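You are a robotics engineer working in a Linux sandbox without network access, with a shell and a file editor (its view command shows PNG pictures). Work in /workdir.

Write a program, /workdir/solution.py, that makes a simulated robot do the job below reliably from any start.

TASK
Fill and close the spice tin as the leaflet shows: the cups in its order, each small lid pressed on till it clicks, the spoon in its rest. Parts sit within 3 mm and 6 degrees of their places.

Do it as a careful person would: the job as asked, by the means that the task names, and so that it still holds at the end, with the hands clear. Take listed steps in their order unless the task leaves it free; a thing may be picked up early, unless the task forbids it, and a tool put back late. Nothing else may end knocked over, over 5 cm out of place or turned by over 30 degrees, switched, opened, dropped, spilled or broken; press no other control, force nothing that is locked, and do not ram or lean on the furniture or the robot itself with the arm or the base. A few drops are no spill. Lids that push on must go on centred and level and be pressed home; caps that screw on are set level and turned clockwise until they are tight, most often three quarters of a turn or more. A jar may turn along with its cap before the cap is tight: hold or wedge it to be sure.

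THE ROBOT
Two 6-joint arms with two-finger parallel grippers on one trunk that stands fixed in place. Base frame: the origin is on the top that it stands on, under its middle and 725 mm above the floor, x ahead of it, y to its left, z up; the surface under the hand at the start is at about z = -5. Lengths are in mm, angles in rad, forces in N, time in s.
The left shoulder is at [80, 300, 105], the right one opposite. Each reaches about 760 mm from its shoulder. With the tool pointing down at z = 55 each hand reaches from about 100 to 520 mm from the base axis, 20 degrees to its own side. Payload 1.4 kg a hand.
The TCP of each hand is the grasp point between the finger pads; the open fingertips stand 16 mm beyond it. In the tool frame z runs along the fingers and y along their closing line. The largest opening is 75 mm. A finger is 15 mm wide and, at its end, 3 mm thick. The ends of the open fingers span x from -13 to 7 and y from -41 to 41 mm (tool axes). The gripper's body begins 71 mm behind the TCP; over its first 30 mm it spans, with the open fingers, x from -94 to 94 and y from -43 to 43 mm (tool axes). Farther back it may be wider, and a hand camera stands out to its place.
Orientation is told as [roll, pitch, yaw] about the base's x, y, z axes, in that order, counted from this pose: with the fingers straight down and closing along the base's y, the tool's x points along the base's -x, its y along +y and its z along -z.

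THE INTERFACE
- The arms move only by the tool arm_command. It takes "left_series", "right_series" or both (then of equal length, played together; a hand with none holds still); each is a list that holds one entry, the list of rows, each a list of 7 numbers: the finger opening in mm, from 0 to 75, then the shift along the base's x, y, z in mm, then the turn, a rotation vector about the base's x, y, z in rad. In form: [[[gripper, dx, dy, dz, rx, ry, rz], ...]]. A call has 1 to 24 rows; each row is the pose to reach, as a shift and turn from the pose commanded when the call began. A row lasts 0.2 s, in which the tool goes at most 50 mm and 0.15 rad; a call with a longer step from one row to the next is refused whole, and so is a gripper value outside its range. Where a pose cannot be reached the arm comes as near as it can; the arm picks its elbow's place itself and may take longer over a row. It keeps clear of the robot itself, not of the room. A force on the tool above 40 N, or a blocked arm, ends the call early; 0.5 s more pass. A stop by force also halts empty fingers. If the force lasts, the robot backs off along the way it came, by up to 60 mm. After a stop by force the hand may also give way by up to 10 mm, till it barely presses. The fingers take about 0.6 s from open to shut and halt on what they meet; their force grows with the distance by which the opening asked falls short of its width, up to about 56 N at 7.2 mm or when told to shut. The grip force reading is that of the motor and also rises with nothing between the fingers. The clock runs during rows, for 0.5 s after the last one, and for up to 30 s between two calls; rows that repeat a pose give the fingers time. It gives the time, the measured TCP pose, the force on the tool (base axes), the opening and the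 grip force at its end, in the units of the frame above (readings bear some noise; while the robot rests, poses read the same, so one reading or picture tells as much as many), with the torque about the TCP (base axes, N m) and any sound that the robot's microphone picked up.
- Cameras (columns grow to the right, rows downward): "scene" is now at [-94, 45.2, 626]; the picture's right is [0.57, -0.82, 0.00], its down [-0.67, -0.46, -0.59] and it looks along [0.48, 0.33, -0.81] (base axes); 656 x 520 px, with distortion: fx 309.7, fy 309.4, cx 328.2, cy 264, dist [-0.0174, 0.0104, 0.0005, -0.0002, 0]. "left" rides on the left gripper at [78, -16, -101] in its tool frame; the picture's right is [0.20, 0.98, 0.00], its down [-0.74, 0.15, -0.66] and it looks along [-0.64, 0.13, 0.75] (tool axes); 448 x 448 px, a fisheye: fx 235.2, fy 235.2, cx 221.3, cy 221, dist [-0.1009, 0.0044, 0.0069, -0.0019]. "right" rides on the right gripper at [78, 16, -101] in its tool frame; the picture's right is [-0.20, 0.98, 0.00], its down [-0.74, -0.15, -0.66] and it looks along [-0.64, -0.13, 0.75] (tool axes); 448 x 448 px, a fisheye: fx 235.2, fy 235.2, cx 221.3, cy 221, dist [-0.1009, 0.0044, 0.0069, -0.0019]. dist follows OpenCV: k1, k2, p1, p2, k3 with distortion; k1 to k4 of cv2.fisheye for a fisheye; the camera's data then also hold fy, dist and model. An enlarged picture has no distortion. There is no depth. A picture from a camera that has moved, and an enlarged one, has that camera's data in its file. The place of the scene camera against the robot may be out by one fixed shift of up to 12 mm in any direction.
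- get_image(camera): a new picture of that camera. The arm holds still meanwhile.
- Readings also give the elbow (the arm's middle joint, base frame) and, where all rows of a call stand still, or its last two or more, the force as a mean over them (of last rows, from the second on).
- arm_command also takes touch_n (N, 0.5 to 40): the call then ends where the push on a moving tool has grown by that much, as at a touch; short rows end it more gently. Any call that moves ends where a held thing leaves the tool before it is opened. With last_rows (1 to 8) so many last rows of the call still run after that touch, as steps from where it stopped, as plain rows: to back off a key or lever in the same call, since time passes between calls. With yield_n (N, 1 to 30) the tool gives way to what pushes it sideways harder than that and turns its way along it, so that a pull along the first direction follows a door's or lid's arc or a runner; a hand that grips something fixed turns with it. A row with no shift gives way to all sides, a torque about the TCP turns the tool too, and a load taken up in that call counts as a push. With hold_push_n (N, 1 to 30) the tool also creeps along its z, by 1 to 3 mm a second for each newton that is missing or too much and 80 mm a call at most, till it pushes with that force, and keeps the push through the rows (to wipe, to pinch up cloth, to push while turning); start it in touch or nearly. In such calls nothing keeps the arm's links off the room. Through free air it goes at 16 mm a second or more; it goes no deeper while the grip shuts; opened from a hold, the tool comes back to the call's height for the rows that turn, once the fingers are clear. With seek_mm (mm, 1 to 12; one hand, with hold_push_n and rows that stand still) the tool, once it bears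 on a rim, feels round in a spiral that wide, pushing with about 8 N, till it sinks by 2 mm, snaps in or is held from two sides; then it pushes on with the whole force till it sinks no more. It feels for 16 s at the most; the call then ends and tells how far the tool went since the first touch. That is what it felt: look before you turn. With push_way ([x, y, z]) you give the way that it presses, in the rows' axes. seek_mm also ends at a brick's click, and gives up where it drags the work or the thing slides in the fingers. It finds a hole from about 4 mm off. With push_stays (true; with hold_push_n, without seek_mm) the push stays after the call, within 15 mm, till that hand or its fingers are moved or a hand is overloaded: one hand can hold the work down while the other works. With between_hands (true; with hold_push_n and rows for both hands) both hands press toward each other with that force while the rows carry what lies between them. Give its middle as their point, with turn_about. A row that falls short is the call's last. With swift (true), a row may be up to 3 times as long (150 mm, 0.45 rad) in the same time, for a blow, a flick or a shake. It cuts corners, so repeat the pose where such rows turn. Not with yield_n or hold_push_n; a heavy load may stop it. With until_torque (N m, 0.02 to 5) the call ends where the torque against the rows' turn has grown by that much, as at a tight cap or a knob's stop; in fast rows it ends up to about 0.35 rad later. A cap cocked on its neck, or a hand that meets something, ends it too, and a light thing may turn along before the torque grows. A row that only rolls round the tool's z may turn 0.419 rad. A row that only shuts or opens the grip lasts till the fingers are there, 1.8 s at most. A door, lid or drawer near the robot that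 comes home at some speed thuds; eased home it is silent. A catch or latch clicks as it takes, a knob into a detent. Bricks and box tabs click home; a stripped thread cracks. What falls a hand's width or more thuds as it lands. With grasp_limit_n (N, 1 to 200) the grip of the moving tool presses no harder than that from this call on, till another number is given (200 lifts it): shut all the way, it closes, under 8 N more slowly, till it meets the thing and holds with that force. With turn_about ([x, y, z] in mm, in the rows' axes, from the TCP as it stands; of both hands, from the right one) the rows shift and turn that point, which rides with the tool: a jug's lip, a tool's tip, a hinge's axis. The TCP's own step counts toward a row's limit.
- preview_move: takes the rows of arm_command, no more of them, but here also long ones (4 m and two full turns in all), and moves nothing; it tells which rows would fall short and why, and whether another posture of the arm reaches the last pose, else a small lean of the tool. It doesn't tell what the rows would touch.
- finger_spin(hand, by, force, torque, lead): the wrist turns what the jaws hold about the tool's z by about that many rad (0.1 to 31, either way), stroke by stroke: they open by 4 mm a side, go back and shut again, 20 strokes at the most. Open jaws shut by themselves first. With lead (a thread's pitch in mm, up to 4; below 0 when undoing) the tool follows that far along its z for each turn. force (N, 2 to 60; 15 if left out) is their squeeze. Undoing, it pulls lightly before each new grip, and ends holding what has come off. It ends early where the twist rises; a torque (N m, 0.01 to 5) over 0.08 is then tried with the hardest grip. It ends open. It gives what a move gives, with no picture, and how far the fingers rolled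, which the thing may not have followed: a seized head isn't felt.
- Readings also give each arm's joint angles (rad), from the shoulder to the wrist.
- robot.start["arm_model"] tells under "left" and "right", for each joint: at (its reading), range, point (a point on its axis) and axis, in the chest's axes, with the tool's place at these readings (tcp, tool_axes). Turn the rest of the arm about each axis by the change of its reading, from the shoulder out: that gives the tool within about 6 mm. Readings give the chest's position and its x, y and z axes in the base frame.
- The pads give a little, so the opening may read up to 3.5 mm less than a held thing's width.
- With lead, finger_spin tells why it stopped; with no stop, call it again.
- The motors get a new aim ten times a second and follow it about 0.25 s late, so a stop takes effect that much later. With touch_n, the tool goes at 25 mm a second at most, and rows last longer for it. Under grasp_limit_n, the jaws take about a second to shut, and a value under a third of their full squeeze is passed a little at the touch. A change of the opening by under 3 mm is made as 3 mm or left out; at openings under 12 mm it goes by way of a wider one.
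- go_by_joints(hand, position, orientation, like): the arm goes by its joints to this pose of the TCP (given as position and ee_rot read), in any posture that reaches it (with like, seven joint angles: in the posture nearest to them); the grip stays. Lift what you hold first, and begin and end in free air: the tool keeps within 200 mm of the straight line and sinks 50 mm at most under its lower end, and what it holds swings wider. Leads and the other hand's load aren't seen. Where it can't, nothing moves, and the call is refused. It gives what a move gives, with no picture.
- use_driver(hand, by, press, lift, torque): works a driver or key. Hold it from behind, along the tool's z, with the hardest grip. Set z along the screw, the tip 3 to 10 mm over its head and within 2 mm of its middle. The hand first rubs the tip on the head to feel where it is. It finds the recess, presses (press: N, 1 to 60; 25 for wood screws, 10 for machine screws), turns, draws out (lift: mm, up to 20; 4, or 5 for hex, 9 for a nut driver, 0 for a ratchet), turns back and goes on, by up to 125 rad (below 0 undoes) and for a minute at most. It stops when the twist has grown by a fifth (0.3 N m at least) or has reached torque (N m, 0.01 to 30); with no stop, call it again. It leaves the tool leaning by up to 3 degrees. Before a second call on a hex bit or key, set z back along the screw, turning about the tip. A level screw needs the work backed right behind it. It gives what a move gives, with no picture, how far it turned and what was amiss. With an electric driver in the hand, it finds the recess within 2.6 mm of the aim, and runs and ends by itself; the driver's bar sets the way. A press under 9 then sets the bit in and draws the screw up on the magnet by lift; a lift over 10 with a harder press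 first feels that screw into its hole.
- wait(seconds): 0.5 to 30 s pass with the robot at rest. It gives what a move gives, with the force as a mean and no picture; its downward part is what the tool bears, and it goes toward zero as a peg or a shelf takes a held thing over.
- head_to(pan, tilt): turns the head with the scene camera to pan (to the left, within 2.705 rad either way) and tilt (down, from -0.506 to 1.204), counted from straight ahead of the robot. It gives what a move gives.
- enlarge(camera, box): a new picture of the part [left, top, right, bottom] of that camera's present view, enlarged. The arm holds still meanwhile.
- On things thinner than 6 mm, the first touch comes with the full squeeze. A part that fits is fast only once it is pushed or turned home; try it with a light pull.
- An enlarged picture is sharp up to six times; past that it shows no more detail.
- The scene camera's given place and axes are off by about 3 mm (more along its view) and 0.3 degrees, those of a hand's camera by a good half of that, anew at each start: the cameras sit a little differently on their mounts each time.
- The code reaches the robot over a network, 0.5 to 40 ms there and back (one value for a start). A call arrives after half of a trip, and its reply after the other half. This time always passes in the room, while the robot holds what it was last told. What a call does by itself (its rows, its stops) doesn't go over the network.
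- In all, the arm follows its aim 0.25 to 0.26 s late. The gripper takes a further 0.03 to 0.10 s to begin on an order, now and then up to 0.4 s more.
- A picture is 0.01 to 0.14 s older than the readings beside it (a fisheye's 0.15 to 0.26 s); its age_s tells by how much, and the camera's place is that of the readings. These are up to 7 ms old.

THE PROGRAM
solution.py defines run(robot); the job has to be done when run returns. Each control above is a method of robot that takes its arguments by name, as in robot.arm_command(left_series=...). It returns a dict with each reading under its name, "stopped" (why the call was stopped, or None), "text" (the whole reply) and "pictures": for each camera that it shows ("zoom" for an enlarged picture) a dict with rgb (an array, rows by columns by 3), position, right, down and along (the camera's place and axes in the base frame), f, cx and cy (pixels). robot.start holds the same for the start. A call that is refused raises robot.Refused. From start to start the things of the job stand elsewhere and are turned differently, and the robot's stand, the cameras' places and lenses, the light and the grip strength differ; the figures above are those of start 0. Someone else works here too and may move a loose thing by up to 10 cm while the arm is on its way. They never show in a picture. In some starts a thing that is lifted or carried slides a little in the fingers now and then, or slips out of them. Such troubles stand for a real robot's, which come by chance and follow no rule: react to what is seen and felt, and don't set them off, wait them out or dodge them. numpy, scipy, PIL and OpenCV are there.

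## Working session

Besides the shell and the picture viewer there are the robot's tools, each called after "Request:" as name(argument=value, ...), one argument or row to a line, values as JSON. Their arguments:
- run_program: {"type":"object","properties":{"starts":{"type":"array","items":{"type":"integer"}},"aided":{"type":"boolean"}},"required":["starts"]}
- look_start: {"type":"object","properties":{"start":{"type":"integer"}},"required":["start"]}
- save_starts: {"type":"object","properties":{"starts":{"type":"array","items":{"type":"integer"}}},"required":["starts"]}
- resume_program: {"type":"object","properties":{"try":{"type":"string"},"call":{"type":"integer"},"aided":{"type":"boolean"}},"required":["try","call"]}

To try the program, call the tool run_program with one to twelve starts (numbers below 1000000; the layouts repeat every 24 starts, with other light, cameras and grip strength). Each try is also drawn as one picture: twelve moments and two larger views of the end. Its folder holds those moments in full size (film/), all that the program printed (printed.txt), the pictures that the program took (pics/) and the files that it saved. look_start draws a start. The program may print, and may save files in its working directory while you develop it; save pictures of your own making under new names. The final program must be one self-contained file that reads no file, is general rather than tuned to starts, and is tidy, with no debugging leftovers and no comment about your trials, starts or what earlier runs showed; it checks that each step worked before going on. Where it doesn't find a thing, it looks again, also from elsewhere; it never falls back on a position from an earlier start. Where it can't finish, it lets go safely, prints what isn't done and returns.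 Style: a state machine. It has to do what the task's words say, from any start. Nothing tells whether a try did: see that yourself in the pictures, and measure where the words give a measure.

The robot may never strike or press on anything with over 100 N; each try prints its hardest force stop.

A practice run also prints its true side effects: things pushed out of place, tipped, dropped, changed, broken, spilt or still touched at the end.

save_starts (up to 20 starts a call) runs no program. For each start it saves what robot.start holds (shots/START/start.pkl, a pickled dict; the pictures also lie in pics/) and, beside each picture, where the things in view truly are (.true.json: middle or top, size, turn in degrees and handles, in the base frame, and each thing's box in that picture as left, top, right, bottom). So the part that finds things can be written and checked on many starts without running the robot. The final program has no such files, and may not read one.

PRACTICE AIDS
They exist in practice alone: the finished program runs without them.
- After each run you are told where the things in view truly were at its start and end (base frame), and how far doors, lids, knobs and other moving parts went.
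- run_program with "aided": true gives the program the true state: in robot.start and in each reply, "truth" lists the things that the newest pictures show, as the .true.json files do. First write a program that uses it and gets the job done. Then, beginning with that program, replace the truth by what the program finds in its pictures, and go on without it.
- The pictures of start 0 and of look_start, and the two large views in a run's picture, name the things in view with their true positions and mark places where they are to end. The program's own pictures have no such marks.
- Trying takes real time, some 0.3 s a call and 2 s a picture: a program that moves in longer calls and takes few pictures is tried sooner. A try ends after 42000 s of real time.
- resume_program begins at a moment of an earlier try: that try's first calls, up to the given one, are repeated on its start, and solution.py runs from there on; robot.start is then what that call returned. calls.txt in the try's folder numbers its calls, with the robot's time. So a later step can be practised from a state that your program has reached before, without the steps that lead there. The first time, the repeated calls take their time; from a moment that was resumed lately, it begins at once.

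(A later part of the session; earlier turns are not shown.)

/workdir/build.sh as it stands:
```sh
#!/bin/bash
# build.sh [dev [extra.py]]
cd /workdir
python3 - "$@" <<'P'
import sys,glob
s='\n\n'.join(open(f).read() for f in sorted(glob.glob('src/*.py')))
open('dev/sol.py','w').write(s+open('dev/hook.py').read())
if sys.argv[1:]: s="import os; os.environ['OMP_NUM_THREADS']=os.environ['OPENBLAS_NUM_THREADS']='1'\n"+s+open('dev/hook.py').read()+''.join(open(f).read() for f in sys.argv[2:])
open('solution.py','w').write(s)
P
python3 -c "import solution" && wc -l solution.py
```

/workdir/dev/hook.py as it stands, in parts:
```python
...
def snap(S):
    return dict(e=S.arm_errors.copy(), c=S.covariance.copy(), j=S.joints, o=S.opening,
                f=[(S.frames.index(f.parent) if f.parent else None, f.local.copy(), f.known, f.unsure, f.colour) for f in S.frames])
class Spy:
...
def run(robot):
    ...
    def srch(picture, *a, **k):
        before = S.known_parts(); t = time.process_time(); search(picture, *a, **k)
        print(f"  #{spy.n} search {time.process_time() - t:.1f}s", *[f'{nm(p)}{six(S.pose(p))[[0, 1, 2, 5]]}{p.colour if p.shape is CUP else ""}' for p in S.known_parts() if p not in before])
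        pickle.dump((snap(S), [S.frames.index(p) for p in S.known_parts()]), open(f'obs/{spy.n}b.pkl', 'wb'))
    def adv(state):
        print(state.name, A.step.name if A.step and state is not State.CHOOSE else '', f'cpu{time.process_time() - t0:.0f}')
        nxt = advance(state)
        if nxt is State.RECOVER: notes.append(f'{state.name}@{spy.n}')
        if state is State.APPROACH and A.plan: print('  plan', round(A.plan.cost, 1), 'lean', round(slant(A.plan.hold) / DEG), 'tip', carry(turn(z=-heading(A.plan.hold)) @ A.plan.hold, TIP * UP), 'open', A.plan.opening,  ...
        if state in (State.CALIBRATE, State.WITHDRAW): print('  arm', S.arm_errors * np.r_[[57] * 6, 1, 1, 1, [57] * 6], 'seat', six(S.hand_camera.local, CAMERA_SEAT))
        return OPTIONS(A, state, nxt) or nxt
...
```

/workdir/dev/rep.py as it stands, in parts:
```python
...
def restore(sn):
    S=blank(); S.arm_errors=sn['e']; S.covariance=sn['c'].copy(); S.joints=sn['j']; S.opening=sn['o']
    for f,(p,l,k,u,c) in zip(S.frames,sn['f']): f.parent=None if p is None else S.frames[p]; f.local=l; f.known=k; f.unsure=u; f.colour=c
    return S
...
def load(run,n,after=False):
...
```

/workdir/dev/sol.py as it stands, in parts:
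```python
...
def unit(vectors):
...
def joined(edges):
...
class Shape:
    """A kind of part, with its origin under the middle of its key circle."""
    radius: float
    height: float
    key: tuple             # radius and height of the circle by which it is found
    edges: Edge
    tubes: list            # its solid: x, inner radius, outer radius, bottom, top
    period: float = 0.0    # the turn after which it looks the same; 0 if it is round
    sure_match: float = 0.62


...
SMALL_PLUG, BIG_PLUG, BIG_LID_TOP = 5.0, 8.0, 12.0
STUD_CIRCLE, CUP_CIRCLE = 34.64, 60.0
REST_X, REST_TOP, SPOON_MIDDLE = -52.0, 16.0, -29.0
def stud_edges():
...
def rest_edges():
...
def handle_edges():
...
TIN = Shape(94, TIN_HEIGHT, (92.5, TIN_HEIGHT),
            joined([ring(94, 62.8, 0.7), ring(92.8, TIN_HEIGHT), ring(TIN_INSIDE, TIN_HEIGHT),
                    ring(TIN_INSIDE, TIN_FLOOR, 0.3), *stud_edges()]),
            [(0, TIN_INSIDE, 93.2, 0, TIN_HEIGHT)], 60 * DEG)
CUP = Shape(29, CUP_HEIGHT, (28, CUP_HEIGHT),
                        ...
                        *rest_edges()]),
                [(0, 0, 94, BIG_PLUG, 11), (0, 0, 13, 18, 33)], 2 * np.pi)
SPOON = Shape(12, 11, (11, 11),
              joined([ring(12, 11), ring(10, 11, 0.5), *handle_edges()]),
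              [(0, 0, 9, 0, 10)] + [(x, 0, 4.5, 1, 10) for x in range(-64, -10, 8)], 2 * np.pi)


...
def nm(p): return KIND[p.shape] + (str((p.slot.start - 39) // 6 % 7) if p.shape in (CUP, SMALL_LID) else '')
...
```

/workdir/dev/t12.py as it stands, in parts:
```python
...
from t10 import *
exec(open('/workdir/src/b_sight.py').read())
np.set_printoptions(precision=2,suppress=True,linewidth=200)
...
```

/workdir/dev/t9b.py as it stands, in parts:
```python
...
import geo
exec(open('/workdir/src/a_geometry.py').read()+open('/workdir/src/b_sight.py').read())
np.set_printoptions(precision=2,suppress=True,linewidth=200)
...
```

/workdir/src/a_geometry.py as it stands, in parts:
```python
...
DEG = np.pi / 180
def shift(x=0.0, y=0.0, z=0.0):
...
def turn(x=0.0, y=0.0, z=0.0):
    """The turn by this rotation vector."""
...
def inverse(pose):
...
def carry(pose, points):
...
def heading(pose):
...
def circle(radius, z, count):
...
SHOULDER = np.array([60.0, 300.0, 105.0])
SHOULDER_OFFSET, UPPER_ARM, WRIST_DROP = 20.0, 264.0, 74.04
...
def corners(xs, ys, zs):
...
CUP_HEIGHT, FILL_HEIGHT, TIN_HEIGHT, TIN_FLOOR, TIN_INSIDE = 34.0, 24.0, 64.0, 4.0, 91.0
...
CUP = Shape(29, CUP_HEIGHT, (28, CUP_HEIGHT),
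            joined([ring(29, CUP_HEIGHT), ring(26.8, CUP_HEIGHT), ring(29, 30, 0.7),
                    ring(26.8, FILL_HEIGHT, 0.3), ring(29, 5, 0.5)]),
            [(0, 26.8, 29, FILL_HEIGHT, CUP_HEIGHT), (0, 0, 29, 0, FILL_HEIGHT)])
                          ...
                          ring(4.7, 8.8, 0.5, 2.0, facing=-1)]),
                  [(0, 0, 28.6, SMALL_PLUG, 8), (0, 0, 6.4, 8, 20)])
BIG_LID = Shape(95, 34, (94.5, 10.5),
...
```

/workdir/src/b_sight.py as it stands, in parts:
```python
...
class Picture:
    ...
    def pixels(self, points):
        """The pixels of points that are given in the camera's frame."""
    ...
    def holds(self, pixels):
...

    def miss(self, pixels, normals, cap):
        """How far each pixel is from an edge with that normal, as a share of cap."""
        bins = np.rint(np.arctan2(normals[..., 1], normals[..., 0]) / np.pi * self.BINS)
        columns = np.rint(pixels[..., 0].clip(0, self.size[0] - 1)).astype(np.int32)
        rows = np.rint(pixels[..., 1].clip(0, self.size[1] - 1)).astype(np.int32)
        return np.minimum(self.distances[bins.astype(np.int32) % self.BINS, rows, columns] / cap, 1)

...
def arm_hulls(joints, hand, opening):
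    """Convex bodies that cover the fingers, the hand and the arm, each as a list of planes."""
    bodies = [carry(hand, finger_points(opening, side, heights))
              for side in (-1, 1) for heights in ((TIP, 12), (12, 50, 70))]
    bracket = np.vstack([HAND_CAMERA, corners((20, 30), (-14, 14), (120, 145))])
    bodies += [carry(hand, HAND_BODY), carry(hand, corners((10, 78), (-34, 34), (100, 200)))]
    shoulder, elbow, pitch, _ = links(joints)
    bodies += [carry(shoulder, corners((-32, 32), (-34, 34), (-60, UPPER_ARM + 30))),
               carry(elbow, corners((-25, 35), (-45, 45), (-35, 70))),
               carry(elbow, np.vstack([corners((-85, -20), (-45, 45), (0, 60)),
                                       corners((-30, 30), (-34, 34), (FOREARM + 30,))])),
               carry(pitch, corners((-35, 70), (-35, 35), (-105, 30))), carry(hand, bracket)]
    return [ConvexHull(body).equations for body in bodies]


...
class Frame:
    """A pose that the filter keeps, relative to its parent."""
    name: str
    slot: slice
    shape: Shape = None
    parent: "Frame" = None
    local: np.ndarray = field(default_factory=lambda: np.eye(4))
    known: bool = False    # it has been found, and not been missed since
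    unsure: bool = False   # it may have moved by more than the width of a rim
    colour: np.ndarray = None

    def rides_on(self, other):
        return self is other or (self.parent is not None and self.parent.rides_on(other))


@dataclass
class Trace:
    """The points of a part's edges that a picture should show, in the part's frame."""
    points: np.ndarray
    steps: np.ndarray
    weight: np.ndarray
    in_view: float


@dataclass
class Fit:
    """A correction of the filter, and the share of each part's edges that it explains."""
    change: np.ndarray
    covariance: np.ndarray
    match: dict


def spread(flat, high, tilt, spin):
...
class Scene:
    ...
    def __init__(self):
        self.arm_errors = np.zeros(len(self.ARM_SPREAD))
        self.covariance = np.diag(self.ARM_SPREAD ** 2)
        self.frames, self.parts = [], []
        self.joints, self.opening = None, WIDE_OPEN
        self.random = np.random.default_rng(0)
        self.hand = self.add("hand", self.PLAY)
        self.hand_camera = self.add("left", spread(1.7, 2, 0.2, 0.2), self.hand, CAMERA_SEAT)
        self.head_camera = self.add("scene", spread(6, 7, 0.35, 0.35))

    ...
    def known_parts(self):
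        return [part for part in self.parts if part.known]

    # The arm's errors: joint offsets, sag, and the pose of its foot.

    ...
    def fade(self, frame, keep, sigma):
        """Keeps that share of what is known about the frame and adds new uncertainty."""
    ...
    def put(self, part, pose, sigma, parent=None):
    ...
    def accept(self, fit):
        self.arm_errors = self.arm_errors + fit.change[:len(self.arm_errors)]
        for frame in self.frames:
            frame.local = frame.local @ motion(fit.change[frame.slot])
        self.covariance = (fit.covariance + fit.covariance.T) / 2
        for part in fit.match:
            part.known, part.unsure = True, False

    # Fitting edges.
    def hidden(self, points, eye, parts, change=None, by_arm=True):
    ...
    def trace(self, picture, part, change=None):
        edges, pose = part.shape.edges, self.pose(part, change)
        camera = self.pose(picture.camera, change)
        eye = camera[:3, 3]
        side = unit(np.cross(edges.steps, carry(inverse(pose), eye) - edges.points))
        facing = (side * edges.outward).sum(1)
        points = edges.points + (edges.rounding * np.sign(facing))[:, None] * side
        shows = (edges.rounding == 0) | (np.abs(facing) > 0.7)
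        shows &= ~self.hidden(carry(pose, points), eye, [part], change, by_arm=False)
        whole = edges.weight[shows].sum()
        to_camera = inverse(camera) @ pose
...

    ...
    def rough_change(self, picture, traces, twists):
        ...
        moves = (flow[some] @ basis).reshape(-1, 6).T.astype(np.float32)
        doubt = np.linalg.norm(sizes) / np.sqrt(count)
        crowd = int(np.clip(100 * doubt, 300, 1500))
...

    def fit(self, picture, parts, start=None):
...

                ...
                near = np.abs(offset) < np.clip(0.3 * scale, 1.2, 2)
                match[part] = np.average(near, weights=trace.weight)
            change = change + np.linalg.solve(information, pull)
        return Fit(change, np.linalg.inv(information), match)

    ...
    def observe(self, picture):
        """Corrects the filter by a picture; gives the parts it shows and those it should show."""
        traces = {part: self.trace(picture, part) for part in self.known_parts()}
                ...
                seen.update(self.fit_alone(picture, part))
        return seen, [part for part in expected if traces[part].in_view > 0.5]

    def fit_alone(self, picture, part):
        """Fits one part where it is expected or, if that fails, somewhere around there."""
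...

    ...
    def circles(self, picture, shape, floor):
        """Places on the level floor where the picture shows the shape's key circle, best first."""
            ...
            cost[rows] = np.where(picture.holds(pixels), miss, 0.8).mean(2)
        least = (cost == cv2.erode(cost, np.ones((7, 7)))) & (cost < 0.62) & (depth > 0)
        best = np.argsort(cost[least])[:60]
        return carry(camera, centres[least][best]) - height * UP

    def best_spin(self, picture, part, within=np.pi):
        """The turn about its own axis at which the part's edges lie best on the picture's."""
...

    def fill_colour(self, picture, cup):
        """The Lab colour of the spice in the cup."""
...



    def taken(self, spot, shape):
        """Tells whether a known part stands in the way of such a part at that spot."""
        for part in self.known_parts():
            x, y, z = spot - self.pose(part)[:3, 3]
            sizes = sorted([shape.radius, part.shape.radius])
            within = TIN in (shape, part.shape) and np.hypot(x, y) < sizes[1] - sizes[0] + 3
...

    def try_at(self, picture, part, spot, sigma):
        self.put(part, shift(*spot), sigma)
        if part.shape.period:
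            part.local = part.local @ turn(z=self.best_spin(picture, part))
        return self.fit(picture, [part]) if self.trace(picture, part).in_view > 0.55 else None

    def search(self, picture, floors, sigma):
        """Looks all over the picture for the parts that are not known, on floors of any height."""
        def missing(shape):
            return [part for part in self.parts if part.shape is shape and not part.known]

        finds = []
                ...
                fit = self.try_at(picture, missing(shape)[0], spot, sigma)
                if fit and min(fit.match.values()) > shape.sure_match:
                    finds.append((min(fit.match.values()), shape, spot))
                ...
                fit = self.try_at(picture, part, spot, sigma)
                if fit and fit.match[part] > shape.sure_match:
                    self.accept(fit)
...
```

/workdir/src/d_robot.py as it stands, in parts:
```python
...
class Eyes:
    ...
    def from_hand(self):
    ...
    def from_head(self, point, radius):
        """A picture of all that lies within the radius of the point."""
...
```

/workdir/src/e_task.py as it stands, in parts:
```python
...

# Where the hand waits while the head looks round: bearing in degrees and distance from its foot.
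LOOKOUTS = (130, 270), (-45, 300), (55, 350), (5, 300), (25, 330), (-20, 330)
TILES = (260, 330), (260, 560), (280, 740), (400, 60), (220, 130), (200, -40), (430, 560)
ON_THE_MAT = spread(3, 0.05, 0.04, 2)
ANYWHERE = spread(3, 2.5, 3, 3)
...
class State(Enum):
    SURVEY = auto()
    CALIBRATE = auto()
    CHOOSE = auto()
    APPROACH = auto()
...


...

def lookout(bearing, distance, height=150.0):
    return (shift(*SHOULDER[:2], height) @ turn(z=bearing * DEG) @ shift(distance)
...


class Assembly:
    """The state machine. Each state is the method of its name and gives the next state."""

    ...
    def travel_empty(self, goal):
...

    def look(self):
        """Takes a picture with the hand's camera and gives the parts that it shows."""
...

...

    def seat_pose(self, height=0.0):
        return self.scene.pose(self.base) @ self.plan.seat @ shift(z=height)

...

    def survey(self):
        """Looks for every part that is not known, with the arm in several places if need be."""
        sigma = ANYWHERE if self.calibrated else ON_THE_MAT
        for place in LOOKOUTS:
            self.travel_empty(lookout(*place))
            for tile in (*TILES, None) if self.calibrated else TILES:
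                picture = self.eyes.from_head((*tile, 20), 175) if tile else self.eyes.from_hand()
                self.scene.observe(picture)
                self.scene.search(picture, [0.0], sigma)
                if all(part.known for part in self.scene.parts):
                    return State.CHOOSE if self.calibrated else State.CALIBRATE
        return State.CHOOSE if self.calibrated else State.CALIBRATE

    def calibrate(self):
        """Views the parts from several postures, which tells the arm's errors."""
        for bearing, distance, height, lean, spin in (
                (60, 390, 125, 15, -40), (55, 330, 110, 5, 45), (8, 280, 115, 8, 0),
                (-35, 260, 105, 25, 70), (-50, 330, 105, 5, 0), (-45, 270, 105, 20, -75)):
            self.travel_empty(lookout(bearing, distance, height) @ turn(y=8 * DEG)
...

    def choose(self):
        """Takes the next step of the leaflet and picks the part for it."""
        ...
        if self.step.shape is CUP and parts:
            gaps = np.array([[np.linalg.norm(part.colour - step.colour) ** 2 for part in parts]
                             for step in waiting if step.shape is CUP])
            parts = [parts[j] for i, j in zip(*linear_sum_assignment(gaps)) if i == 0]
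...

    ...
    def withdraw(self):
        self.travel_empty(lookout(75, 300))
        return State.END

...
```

View /workdir/pics/a.png

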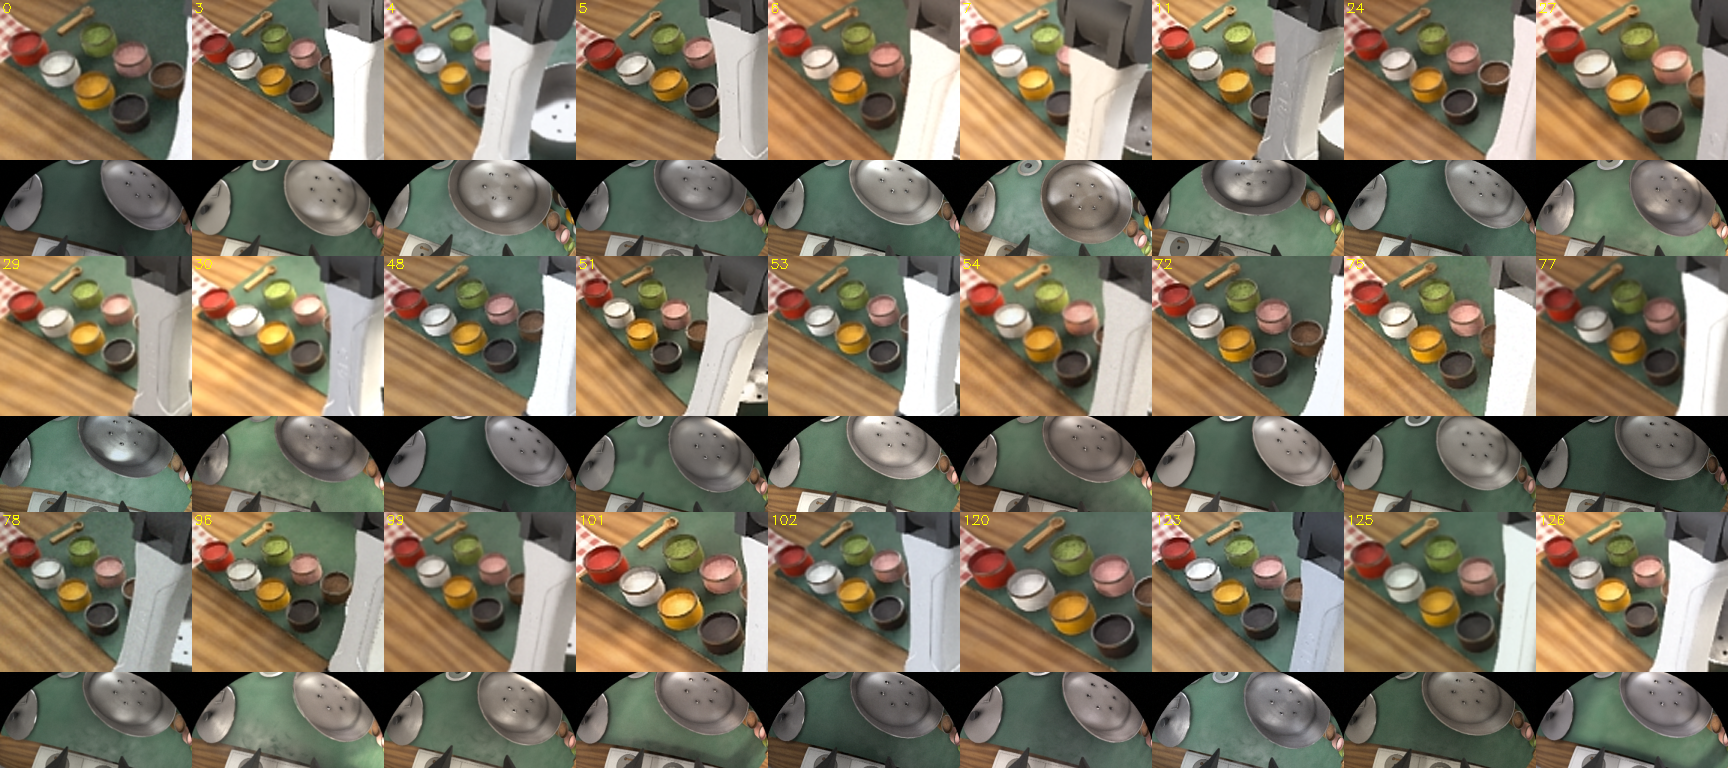

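```bash
cd /workdir; cat > dev/ed.py <<'E'
class Ed:
    def __init__(s,f): s.f='/workdir/'+f; s.t=open(s.f).read()
    def rep(s,a,b):
        assert s.t.count(a)==1,(s.t.count(a),a); s.t=s.t.replace(a,b); s.save(); return s
    def cut(s,a,b,new):
        i=s.t.index(a); j=s.t.index(b,i) if b else len(s.t); s.t=s.t[:i]+new+s.t[j:]; s.save(); return s
    def save(s): open(s.f,'w').write(s.t)
A,B,C,D,T,H=[Ed(f) for f in ('src/a_geometry.py','src/b_sight.py','src/c_plan.py','src/d_robot.py','src/e_task.py','dev/hook.py')]
E
cd dev; python3 - <<'E'
from ed import *
B.rep("corners((-32, 32), (-34, 34), (-60, UPPER_ARM + 30))","corners((-28, 28), (-30, 30), (-60, UPPER_ARM + 30))")
B.rep('''    colour: np.ndarray = None
''','''    colours: list = field(default_factory=list)
''')
B.rep('''self.parent.rides_on(other))
''','''self.parent.rides_on(other))

    def located(self):
        return self.known and (self.parent is None or self.parent.located())
''')
B.rep('''if part.known]

    # The arm''','''if part.located()]

    # The arm''')
B.rep('''self.PLAY)
        self.hand_camera''','''self.PLAY)
        self.hand.known = True
        self.hand_camera''')
B.rep('''    def miss(self''','''    def colours(self, pixels):
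        columns, rows = np.rint(pixels).clip(0, self.size - 1).astype(int).T
        return self.lab[rows, columns]

    def miss(self''')
B.rep('''                match[part] = np.average(near, weights=trace.weight)
''','''                burnt_out = ~near & (picture.colours(pixels)[:, 0] > 97)
                match[part] = np.average(near, weights=trace.weight * (1 - 0.7 * burnt_out))
''')
B.rep('''        return seen, [part for part in expected if traces[part].in_view > 0.5]
''','''        in_full = [part for part in expected if traces[part].in_view > 0.75]
        for part in in_full:
            if part in seen and part.shape is CUP and part.parent is None:
                part.colours.append(self.cup_colour(picture, part))
        return seen, [part for part in in_full if part not in seen]
''').rep("gives the parts it shows and those it should show","gives the parts it shows and those it lacks")
B.cut("    def fill_colour","    def taken",'''    def cup_colour(self, picture, cup):
        """The Lab colour of the cup's spice and of its paint, which is alike."""
        camera, pose = self.pose(picture.camera), self.pose(cup)
        rings = (10, FILL_HEIGHT), (20, FILL_HEIGHT), (29.5, 10), (29.5, 17), (29.5, 24)
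        points = carry(pose, np.vstack([circle(radius, z, 30) for radius, z in rings]))
        points = points[~self.hidden(points, camera[:3, 3], self.known_parts(), by_arm=False)]
        return np.median(picture.colours(picture.pixels(carry(inverse(camera), points))), axis=0)

''')
B.cut("    def try_at","    def search",'''    def try_at(self, picture, part, spot, sigma):
        """Puts the part at the spot and gives its fit there, if that leaves no doubt."""
        self.put(part, shift(*spot) @ turn(z=part.last_heading), sigma)
        if part.shape.period:
            part.local = part.local @ turn(z=self.best_spin(picture, part))
        if self.trace(picture, part).in_view < 0.7:
            return None
        fit = self.fit(picture, [part])
        return fit if fit.match[part] > part.shape.sure_match else None

''')
B.rep("if fit and min(fit.match.values()) > shape.sure_match:","if fit:")
B.cut("                if fit and fit.match[part] > shape.sure_match",None,'''                if fit:
                    self.fade(part, 1.0, spread(30, 0, 0, 10 if shape.period else 0))
                    self.accept(self.fit(picture, [part], fit.change))
                    part.colours = [self.cup_colour(picture, part)] if shape is CUP else []
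''')
B.rep('''    colours: list''','''    last_heading: float = 0.0
    colours: list''').rep('''            part.known, part.unsure = True, False
''','''            part.known, part.unsure, part.last_heading = True, False, heading(self.pose(part))
''')
A.rep("(0, 0, 6.4, 8, 20)])","(0, 0, 6.4, 8, 20)], sure_match=0.78)")
T.cut("# Where the hand waits","ON_THE_MAT",'''# The stations of a survey. Each has a posture of the hand (bearing and distance from the arm's foot,
# height, lean and spin; angles in degrees) and the patches of the table that the head sees then.
STATIONS = (((75, 300, 130, 8, 0), ((320, 330), (380, 50), (210, 130), (200, -40))),
            ((-15, 380, 130, 10, 0), ((250, 540), (300, 730), (420, 600))),
            ((-45, 270, 105, 20, -75), ()), ((-55, 350, 105, 5, 0), ()),
            ((-35, 260, 105, 25, 70), ()), ((8, 280, 115, 8, 0), ()),
            ((55, 330, 110, 5, 45), ()), ((60, 420, 125, 15, -40), ()))
''')
T.cut("def lookout","class Assembly",'''def posture(bearing, distance, height, lean, spin):
    return (shift(*SHOULDER[:2], height) @ turn(z=bearing * DEG) @ shift(distance)
            @ turn(z=spin * DEG) @ turn(y=-lean * DEG))


''')
T.rep("    CALIBRATE = auto()\n","")
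T.cut("    def survey(self)","    def choose",'''    def survey(self):
        """Looks round until all parts are known. The first, full round tells the arm's errors."""
        sigma = ANYWHERE if self.calibrated else ON_THE_MAT
        for hand, patches in STATIONS:
            self.travel_empty(posture(*hand))
            for x, y in patches:
                picture = self.eyes.from_head((x, y, 20), 175)
                self.take_in(picture)
                self.scene.search(picture, [0.0], sigma)
            picture = self.eyes.from_hand()
            if self.take_in(picture) or self.calibrated:
                self.scene.search(picture, [0.0], sigma)
            if self.calibrated and self.scene.known_parts() == self.scene.parts:
                break
        self.calibrated = True
        return State.CHOOSE

''')
T.cut("    def look(self)","    def seat_pose",'''    def take_in(self, picture):
        """Gives the parts that the picture shows, and forgets loose ones that have gone."""
        seen, lacking = self.scene.observe(picture)
        for part in lacking:
            part.known = part.parent is not None
        return seen

    def look(self):
        return self.take_in(self.eyes.from_hand())

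    def look_from_head(self, pose, radius=135):
        return self.take_in(self.eyes.from_head(pose[:3, 3], radius))

''')
T.rep("lookout(75, 300)","posture(*STATIONS[0][0])").rep("np.linalg.norm(part.colour - step.colour) ** 2 for part in parts]\n                             for","np.sum((np.mean(part.colours, axis=0) - step.colour) ** 2)\n                              for part in parts] for")
H.rep('''{p.colour if p.shape is CUP else ""}''','').rep("f.colour)","f.colours)").rep("(State.CALIBRATE, State.WITHDRAW): print('  arm',","(State.SURVEY, State.WITHDRAW): print('  colours', [np.mean(p.colours, 0).round() for p in S.parts if p.colours], 'arm',")
H.rep('''        print(f"  #{spy.n} search''','''        if S.known_parts() != before: print(f"  #{spy.n} search''')
E
cd ..; sed -i 's/f.colour=c/f.colours=c/' dev/rep.py; ./build.sh dev
```

```text
1398 solution.py
```

Request:
run_program(
  starts=[8],
  aided=true,
)

```text
start 8: the program crashed; ended at 31 s after 19 calls; force stops 0; side effects: none; picture: runs/010_start8/film.png
truly, at the start (base frame, mm): round spice tin middle [286.0, 302.0, 33.0], turned -102.0 degrees; salt cup middle [261.0, 636.0, 18.0], turned -102.0 degrees; turmeric cup middle [244.0, 554.0, 18.0], turned -102.0 degrees; chilli cup middle [279.0, 718.0, 18.0], turned -102.0 degrees; mustard cup middle [227.0, 471.0, 18.0], turned -102.0 degrees; fennel cup middle [345.0, 618.0, 18.0], turned -102.0 degrees; cumin cup middle [311.0, 454.0, 18.0], turned -102.0 degrees; rock salt cup middle [328.0, 536.0, 18.0], turned -102.0 degrees; big tin lid middle [329.0, -13.0, 17.0], turned -102.0 degrees; spice spoon middle [379.0, 697.0, 6.0], turned -12.0 degrees; small cup lid middle [160.0, 176.0, 11.0], turned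 -102.0 degrees; small cup lid middle [229.0, 161.0, 11.0], turned -102.0 degrees; small cup lid middle [143.0, 93.0, 11.0], turned -102.0 degrees; small cup lid middle [211.0, 79.0, 11.0], turned -102.0 degrees; small cup lid middle [125.0, 11.0, 11.0], turned -102.0 degrees; small cup lid middle [194.0, -3.0, 11.0], turned -102.0 degrees
truly, at the end (base frame, mm): round spice tin middle [286.0, 302.0, 33.0], turned -102.0 degrees; salt cup middle [261.0, 636.0, 18.0], turned -102.0 degrees; turmeric cup middle [244.0, 554.0, 18.0], turned -102.0 degrees; chilli cup middle [279.0, 718.0, 18.0], turned -102.0 degrees; mustard cup middle [227.0, 471.0, 18.0], turned -102.0 degrees; fennel cup middle [345.0, 618.0, 18.0], turned -102.0 degrees; cumin cup middle [311.0, 454.0, 18.0], turned -102.0 degrees; rock salt cup middle [328.0, 536.0, 18.0], turned -102.0 degrees; big tin lid middle [329.0, -13.0, 17.0], turned -102.0 degrees; small cup lid middle [160.0, 176.0, 11.0], turned -102.0 degrees; small cup lid middle [229.0, 161.0, 11.0], turned -102.0 degrees; small cup lid middle [143.0, 93.0, 11.0], turned -102.0 degrees; small cup lid middle [211.0, 79.0, 11.0], turned -102.0 degrees; small cup lid middle [125.0, 11.0, 11.0], turned -102.0 degrees; small cup lid middle [194.0, -3.0, 11.0], turned -102.0 degrees; small cup lid middle [108.0, -71.0, 11.0], turned -102.0 degrees
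Traceback (most recent call last):
  File "solution.py", line 1394, in run
    try: A.run()
         ~~~~~^^
  File "solution.py", line 1120, in run
    state = self.advance(state)
  File "solution.py", line 1388, in adv
    nxt = advance(state)
  File "solution.py", line 1126, in advance
    return getattr(self, state.name.lower())()
           ~~~~~~~~~~~~~~~~~~~~~~~~~~~~~~~~~^^
  File "solution.py", line 1218, in survey
    if self.take_in(picture) or self.calibrated:
       ~~~~~~~~~~~~^^^^^^^^^
  File "solution.py", line 1161, in take_in
    seen, lacking = self.scene.observe(picture)
                    ~~~~~~~~~~~~~~~~~~^^^^^^^^^
  File "solution.py", line 1375, in obs
    seen, exp = observe(picture, *a, **k); e = ''
                ~~~~~~~^^^^^^^^^^^^^^^^^^
  File "solution.py", line 632, in observe
    fit = self.fit(picture, steady)
  File "solution.py", line 593, in fit
    change = self.rough_change(picture, traces, twists) if traces else np.zeros(len(prior))
             ~~~~~~~~~~~~~~~~~^^^^^^^^^^^^^^^^^^^^^^^^^
  File "solution.py", line 566, in rough_change
    _, sizes, ways = np.linalg.svd(across, full_matrices=False)
                     ~~~~~~~~~~~~~^^^^^^^^^^^^^^^^^^^^^^^^^^^^^
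numpy.linalg.LinAlgError: SVD did not converge
```

```bash
cd /workdir; wc runs/009*/out.txt; head -75 runs/009*/out.txt | cut -c1-260
```

```text
wc: 'runs/009*/out.txt': No such file or directory
head: cannot open 'runs/009*/out.txt' for reading: No such file or directory
```

```bash
cd /workdir; head -30 runs/010*/out.txt | cut -c1-200 | grep "#"; cd dev; python3 -W error - <<'E'
from rep import *
for i in range(3):
    S,pic=load('010_start8',19); print(np.isnan(S.covariance).any(),np.isnan(S.arm_errors).any())
    try: print({nm(k):round(v,2) for k,v in S.observe(pic)[0].items()})
    except Exception as e: print(repr(e))
g=np.zeros((448,448,3),np.float32); bad=0
for i in range(3000):
    junk=np.full((300,30,3),np.nan,np.float32); del junk
    sp=np.random.uniform(-5,455,(300,30,2)).astype(np.float32); bad+=np.isnan(cv2.remap(g,sp,None,cv2.INTER_CUBIC)).any()
print(cv2.__version__,bad)
E
```

```text
  #3 t5 15r g75 [-21.   49.8  -1.4   4.9  -7.3  74.6] p [137.2, 589.3, 130.6] F [0.1, -1.4, -0.7] o 75.0  
  #4 S   
  #4 search 2.6s T[280.7 302.3  -0.  -26.1] c0[305.6 453.6   0.   -0. ] c1[322.9 535.9   0.    0. ] l0[223.2 161.1  -0.    0. ]
  #5 S T:82 l0:99  
  #5 search 1.8s l1[205.2  77.1  -0.    0. ] B[322.4 -15.1  -0.  -11.8]
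  #6 S T:77 c0:95 l0:99 l1:99 B:92  
  #6 search 1.2s l2[187.8  -4.6  -0.    0. ] l3[136.5  92.2   0.    0. ] l4[119.3   9.9   0.   -0. ] l5[153.7 174.4   0.    0. ]
  #7 S l0:99 l1:100 l2:99 l3:100 l4:100 l5:100 B:92  
  #7 search 0.8s l6[102.1 -72.6   0.    0. ]
  #8 L   
  #9 t16 18r g75 [ 289.7 -387.7   -0.7    1.    -2.1  -89.8] p [427.2, 201.4, 130.0] F [-1.4, 0.1, 0.2] o 75.0  
  #10 S c1:64  
  #10 search 1.0s c2[338.1 616.9   0.    0. ] c3[270.9 716.1  -0.   -0. ] c4[253.8 634.1   0.    0. ] c5[236.7 552.1   0.    0. ] S[400.6 689.7   0.  -11.6]
  #11 S c1:67 c2:76 c3:77 c4:73 c5:75 S:90  
  #12 S c1:73 c2:77 c3:80 c4:78 c5:72 S:90  
  #13 L T:88 B:95  
  #14 t23 19r g75 [-170.9  -84.8  -24.4   -9.9   -2.3 -102.9] p [256.5, 118.1, 104.5] F [2.4, -1.3, -0.4] o 75.0  
  #15 L l0:98 l1:98 l2:100 l3:99 l4:92 l5:100 l6:92 B:92  
  #16 t27 14r g75 [ 14.1 -98.4   1.8  16.6  -0.5  63.7] p [270.9, 18.8, 106.7] F [-1.4, 1.6, -1.2] o 75.0  
  #17 L l0:100 l1:100 l2:100 l4:99 l6:100 B:89  
  #18 t31 17r g75 [ 10.5 137.2  -1.1  -1.2 -24.   88.6] p [280.1, 155.0, 105.5] F [0.1, -1.1, 0.5] o 75.0  
False False
LinAlgError('SVD did not converge')
False False
LinAlgError('SVD did not converge')
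False False
LinAlgError('SVD did not converge')
4.12.0 0Exception ignored in: <_io.FileIO name='/workdir/runs/010_start8/obs/19.pkl' mode='rb' closefd=True>
Traceback (most recent call last):
  File "/workdir/dev/rep.py", line 15, in load
    d,cam,sn,truth=pickle.load(open(f'{rdir(run)}/obs/{n}.pkl','rb')); d['rgb']=cv2.imdecode(d['rgb'],1)
ResourceWarning: unclosed file <_io.BufferedReader name='/workdir/runs/010_start8/obs/19.pkl'>
Exception ignored in: <_io.FileIO name='/workdir/runs/010_start8/obs/19.pkl' mode='rb' closefd=True>
Traceback (most recent call last):
  File "/workdir/dev/rep.py", line 15, in load
    d,cam,sn,truth=pickle.load(open(f'{rdir(run)}/obs/{n}.pkl','rb')); d['rgb']=cv2.imdecode(d['rgb'],1)
ResourceWarning: unclosed file <_io.BufferedReader name='/workdir/runs/010_start8/obs/19.pkl'>
Exception ignored in: <_io.FileIO name='/workdir/runs/010_start8/obs/19.pkl' mode='rb' closefd=True>
Traceback (most recent call last):
  File "/workdir/dev/rep.py", line 15, in load
    d,cam,sn,truth=pickle.load(open(f'{rdir(run)}/obs/{n}.pkl','rb')); d['rgb']=cv2.imdecode(d['rgb'],1)
ResourceWarning: unclosed file <_io.BufferedReader name='/workdir/runs/010_start8/obs/19.pkl'>
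```

```bash
cd /workdir/dev; python3 - <<'E'
from ed import *
B.rep('''        _, sizes, ways = np.linalg.svd(across, full_matrices=False)
        basis = root @ ways[:6].T
''','''        basis = root @ np.linalg.eigh(across.T @ across)[1][:, -6:]
''').rep("np.linalg.norm(sizes)","np.linalg.norm(across)")
E
../build.sh dev; python3 - <<'E'
from rep import *
S,pic=load('010_start8',19); print({nm(k):round(v,2) for k,v in S.observe(pic)[0].items()},heading(S.parts[0].local)/DEG)
S,pic=load('010_start8',4); print(S.circles(pic,TIN,0)[:3])
E
python3 rep.py 2 800 010_start8:4a 13a
```

```text
1397 solution.py
{'T': np.float64(0.8), 'c3': np.float64(0.8), 'c4': np.float64(0.86), 'c5': np.float64(0.88), 'l0': np.float64(0.99), 'l1': np.float64(1.0), 'l5': np.float64(1.0), 'B': np.float64(0.9)} -25.28397079586857
[[273.8 296.9   0. ]
 [502.6 207.5  -0. ]
 [452.6 319.7   0. ]]
```

View /workdir/pics/a.png

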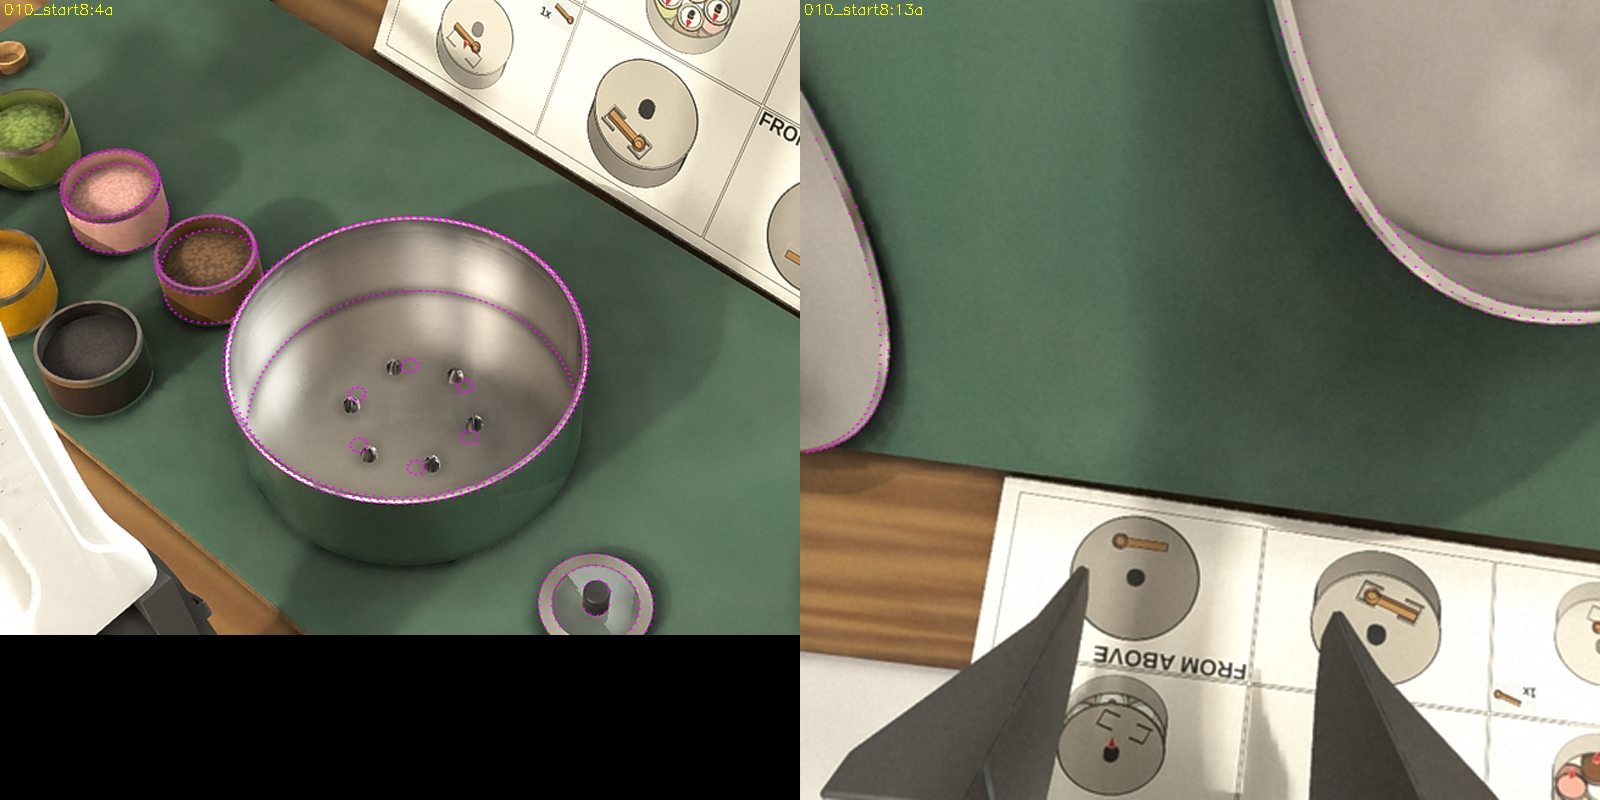

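```bash
cd /workdir/dev; python3 - <<'E'
from ed import *
A.rep('''    weight: np.ndarray


def edge(''','''    weight: np.ndarray

    def seen_from(self, eye):
        """Where the points appear from there, and which of them are edges at all."""
        side = unit(np.cross(self.steps, eye - self.points))
        facing = (side * self.outward).sum(1)
        return (self.points + (self.rounding * np.sign(facing))[:, None] * side,
                (self.rounding == 0) | (np.abs(facing) > 0.7))


def edge(''')
A.rep('''    sure_match: float''','''    marks: Edge = None     # the edges that tell its spin
    sure_match: float''')
A.rep("TIN_HEIGHT)], 60 * DEG)","TIN_HEIGHT)], 60 * DEG, joined(stud_edges()))").rep("18, 33)], 2 * np.pi)","18, 33)], 2 * np.pi, joined(rest_edges()))").rep("-10, 8)], 2 * np.pi)","-10, 8)],\n              2 * np.pi, joined(handle_edges()), sure_match=0.7)")
B.cut("        side = unit(np.cross(edges.steps, carry(inverse(pose), eye)","        shows &= ~self.hidden","        points, shows = edges.seen_from(carry(inverse(pose), eye))\n")
B.cut("    def best_spin","    def cup_colour",'''    def best_spin(self, picture, part, change=None, by=0.0):
        """The turn about the part's axis that fits its marks best, if it is better by so much."""
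        marks, half = part.shape.marks, part.shape.period / 2
        to_camera = inverse(self.pose(picture.camera, change)) @ self.pose(part, change)

        def cost(spin):
            pose = to_camera @ turn(z=spin)
            points, shows = marks.seen_from(inverse(pose)[:3, 3])
            pixels = picture.pixels(carry(pose, points))
            ahead = picture.pixels(carry(pose, points + marks.steps)) - pixels
            miss = picture.miss(pixels, ahead[:, ::-1] * (1, -1), 4.0)
            return np.where(picture.holds(pixels), miss, 0.9)[shows].mean()

        spin = min(np.arange(-half, half, 1.5 * DEG), key=cost)
        return spin if cost(spin) < cost(0) - by else 0.0

''')
B.cut("        if part.shape.period:\n            part.local","        return fit if",'''        if self.trace(picture, part).in_view < 0.4:
            return None
        if part.shape.marks:
            centred = None if part.shape is SPOON else self.fit(picture, [part]).change
            part.local = part.local @ turn(z=self.best_spin(picture, part, centred))
        if self.trace(picture, part).in_view < 0.7:
            return None
        fit = self.fit(picture, [part])
''')
B.cut("            if part in seen and part.shape is CUP","        return seen, [",'''            if part in seen and part.parent is None:
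                self.study(picture, part)
''')
B.rep('''    def fit_alone(''','''    def study(self, picture, part):
        """Uses a full view of a loose part for its colour, or for a check of its spin."""
        if part.shape is CUP:
            part.colours.append(self.cup_colour(picture, part))
        if part.shape.marks and not any(other.parent is part for other in self.parts):
            spin = self.best_spin(picture, part, by=0.2)
            if spin:
                self.put(part, part.local @ turn(z=spin), spread(1, 0.2, 0.1, 3))
                self.fit_alone(picture, part)

    def fit_alone(''')
E
../build.sh dev; python3 - <<'E'
from rep import *
S,pic=load('010_start8',19); S.observe(pic); print(heading(S.parts[0].local)/DEG)
S,pic=load('010_start8',4); S.search(pic,[0.],ON_THE_MAT); print(heading(S.parts[0].local)/DEG)
E
```

```text
1414 solution.py
-25.28397079586857
-11.843460571007222
```

Request:
run_program(
  starts=[8],
  aided=true,
)

```text
start 8: the program ran to its end; ended at 48 s after 26 calls; force stops 0; side effects: none; picture: runs/011_start8/film.png
truly, at the start (base frame, mm): round spice tin middle [286.0, 302.0, 33.0], turned -102.0 degrees; salt cup middle [261.0, 636.0, 18.0], turned -102.0 degrees; turmeric cup middle [244.0, 554.0, 18.0], turned -102.0 degrees; chilli cup middle [279.0, 718.0, 18.0], turned -102.0 degrees; mustard cup middle [227.0, 471.0, 18.0], turned -102.0 degrees; fennel cup middle [345.0, 618.0, 18.0], turned -102.0 degrees; cumin cup middle [311.0, 454.0, 18.0], turned -102.0 degrees; rock salt cup middle [328.0, 536.0, 18.0], turned -102.0 degrees; big tin lid middle [329.0, -13.0, 17.0], turned -102.0 degrees; spice spoon middle [379.0, 697.0, 6.0], turned -12.0 degrees; small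 cup lid middle [160.0, 176.0, 11.0], turned -102.0 degrees; small cup lid middle [229.0, 161.0, 11.0], turned -102.0 degrees; small cup lid middle [143.0, 93.0, 11.0], turned -102.0 degrees; small cup lid middle [211.0, 79.0, 11.0], turned -102.0 degrees; small cup lid middle [125.0, 11.0, 11.0], turned -102.0 degrees; small cup lid middle [194.0, -3.0, 11.0], turned -102.0 degrees
truly, at the end (base frame, mm): round spice tin middle [286.0, 302.0, 33.0], turned -102.0 degrees; salt cup middle [261.0, 636.0, 18.0], turned -102.0 degrees; turmeric cup middle [244.0, 554.0, 18.0], turned -102.0 degrees; chilli cup middle [279.0, 718.0, 18.0], turned -102.0 degrees; mustard cup middle [227.0, 471.0, 18.0], turned -102.0 degrees; fennel cup middle [345.0, 618.0, 18.0], turned -102.0 degrees; cumin cup middle [311.0, 454.0, 18.0], turned -102.0 degrees; rock salt cup middle [328.0, 536.0, 18.0], turned -102.0 degrees; big tin lid middle [329.0, -13.0, 17.0], turned -102.0 degrees; spice spoon middle [379.0, 697.0, 6.0], turned -12.0 degrees; small cup lid middle [160.0, 176.0, 11.0], turned -102.0 degrees; small cup lid middle [229.0, 161.0, 11.0], turned -102.0 degrees; small cup lid middle [143.0, 93.0, 11.0], turned -102.0 degrees; small cup lid middle [211.0, 79.0, 11.0], turned -102.0 degrees; small cup lid middle [125.0, 11.0, 11.0], turned -102.0 degrees; small cup lid middle [194.0, -3.0, 11.0], turned -102.0 degrees
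undone ['salt cup'] ['APPROACH@25'] cpu 14
```

```bash
cd /workdir; d=$(ls -d runs/* | tail -1); wc $d/out.txt; sed -n '/colours/,$p' $d/out.txt | head -48 | cut -c1-300
```

```text
  39  578 3387 runs/011_start8/out.txt
  colours [array([32.,  7., 17.], dtype=float32), array([56., 16., 16.], dtype=float32), array([42., 35., 28.], dtype=float32), array([ 48., -14.,  33.], dtype=float32), array([57., 13., 54.], dtype=float32), array([74., -1.,  8.], dtype=float32), array([79., -1.,  6.], dtype=float32)] arm [ -0.2   
CHOOSE  cpu12
APPROACH salt cup cpu12
APPROACH, salt cup: no grip reaches both it and its seat
RECOVER salt cup cpu14
WITHDRAW salt cup cpu14
  #26 t48 13r g75 [-129.2  -74.     5.4   -3.4    5.1   54.7] p [150.5, 585.2, 134.9] F [0.4, 1.9, 1.0] o 75.0  
  colours [array([32.,  7., 17.], dtype=float32), array([56., 16., 16.], dtype=float32), array([42., 35., 28.], dtype=float32), array([ 48., -14.,  33.], dtype=float32), array([57., 13., 54.], dtype=float32), array([74., -1.,  8.], dtype=float32), array([79., -1.,  6.], dtype=float32)] arm [ -0.2   
Not done: salt cup, mustard cup, chilli cup, turmeric cup, rock salt cup, cumin cup, fennel cup, lid of the salt cup, lid of the mustard cup, lid of the chilli cup, lid of the turmeric cup, lid of the rock salt cup, lid of the cumin cup, lid of the fennel cup, big lid, spoon
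```

```bash
cd /workdir; grep -E "#(1[0-9]|2[0-9]) (S|L|search)" runs/011*/out.txt | cut -c1-250; cd dev; python3 rep.py 3 530 011_start8:21a 23a 25a
```

```text
  #10 S c1:68  
  #10 search 1.0s c2[270.7 716.3   0.    0. ] c3[338.1 616.8   0.    0. ] c4[236.6 552.    0.   -0. ] c5[253.7 634.2   0.    0. ] S[400.5 689.8   0.  -11.6]
  #11 S c1:72 c2:79 c3:78 c4:71 c5:73 S:92  
  #12 S c1:73 c2:79 c3:76 c4:72 c5:71 S:91  
  #13 L T:90 B:95  
  #15 L l0:99 l1:98 l2:100 l3:99 l4:97 l5:99 l6:92 B:91  
  #17 L l0:100 l1:100 l4:99 l5:100 B:89  
  #19 L T:80 c1:84 c2:78 c4:89 c5:85 l0:100 l1:100 l2:100 B:90  
  #19 search 0.3s c6[741.2 372.4  -0.    0. ]
  #21 L T:89 c0:95 c1:63  
  #23 L c0:97 c1:97 c2:72 c3:92 c4:88 c5:74 S:86  
  #25 L c1:97 c2:77 c3:95 c4:94 c5:84 S:91  
```

View /workdir/pics/a.png

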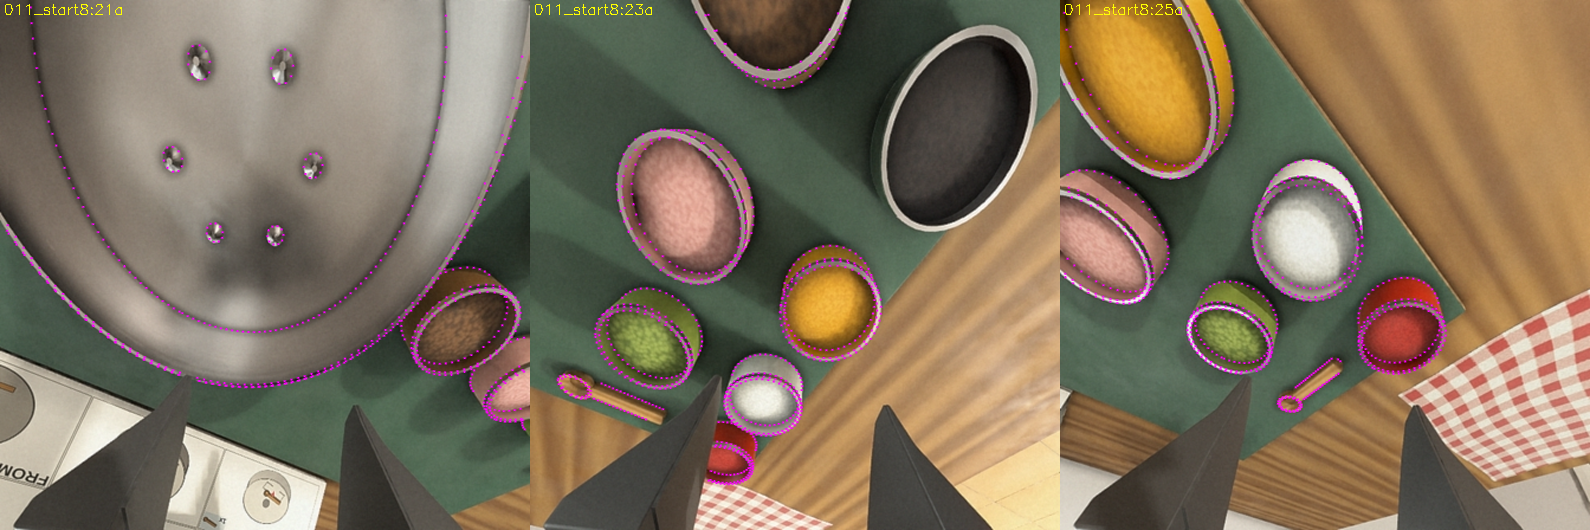

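```bash
cd /workdir/dev; python3 - <<'E'
from ed import *
B.rep("& (cost < 0.62) & (depth > 0)\n","& (cost < 0.62)\n        least &= (depth > 0) & (picture.f > 0.85 * depth)\n")
B.rep('''        """Tells whether a known part stands in the way of such a part at that spot."""
        for part in self.known_parts():
            x, y, z = spot - self.pose(part)[:3, 3]
''','''        """Tells whether a known part, or the leaflet behind the tin, stands at that spot."""
        for part in self.known_parts():
            x, y, z = carry(inverse(self.pose(part)), spot)
            if part.shape is TIN and x > LEAFLET_X:
                return True
''')
A.rep("STUD_CIRCLE, CUP_CIRCLE = 34.64, 60.0","STUD_CIRCLE, CUP_CIRCLE, LEAFLET_X = 34.64, 60.0, 215.0")
H.rep("[np.mean(p.colours, 0).round() for p in S.parts if p.colours]","*[np.mean(p.colours, 0).round() for p in S.parts if p.colours]")
T.rep("((8, 280, 115, 8, 0), ())","((5, 250, 150, 0, 0), ())")
E
../build.sh dev
```

```text
1417 solution.py
```

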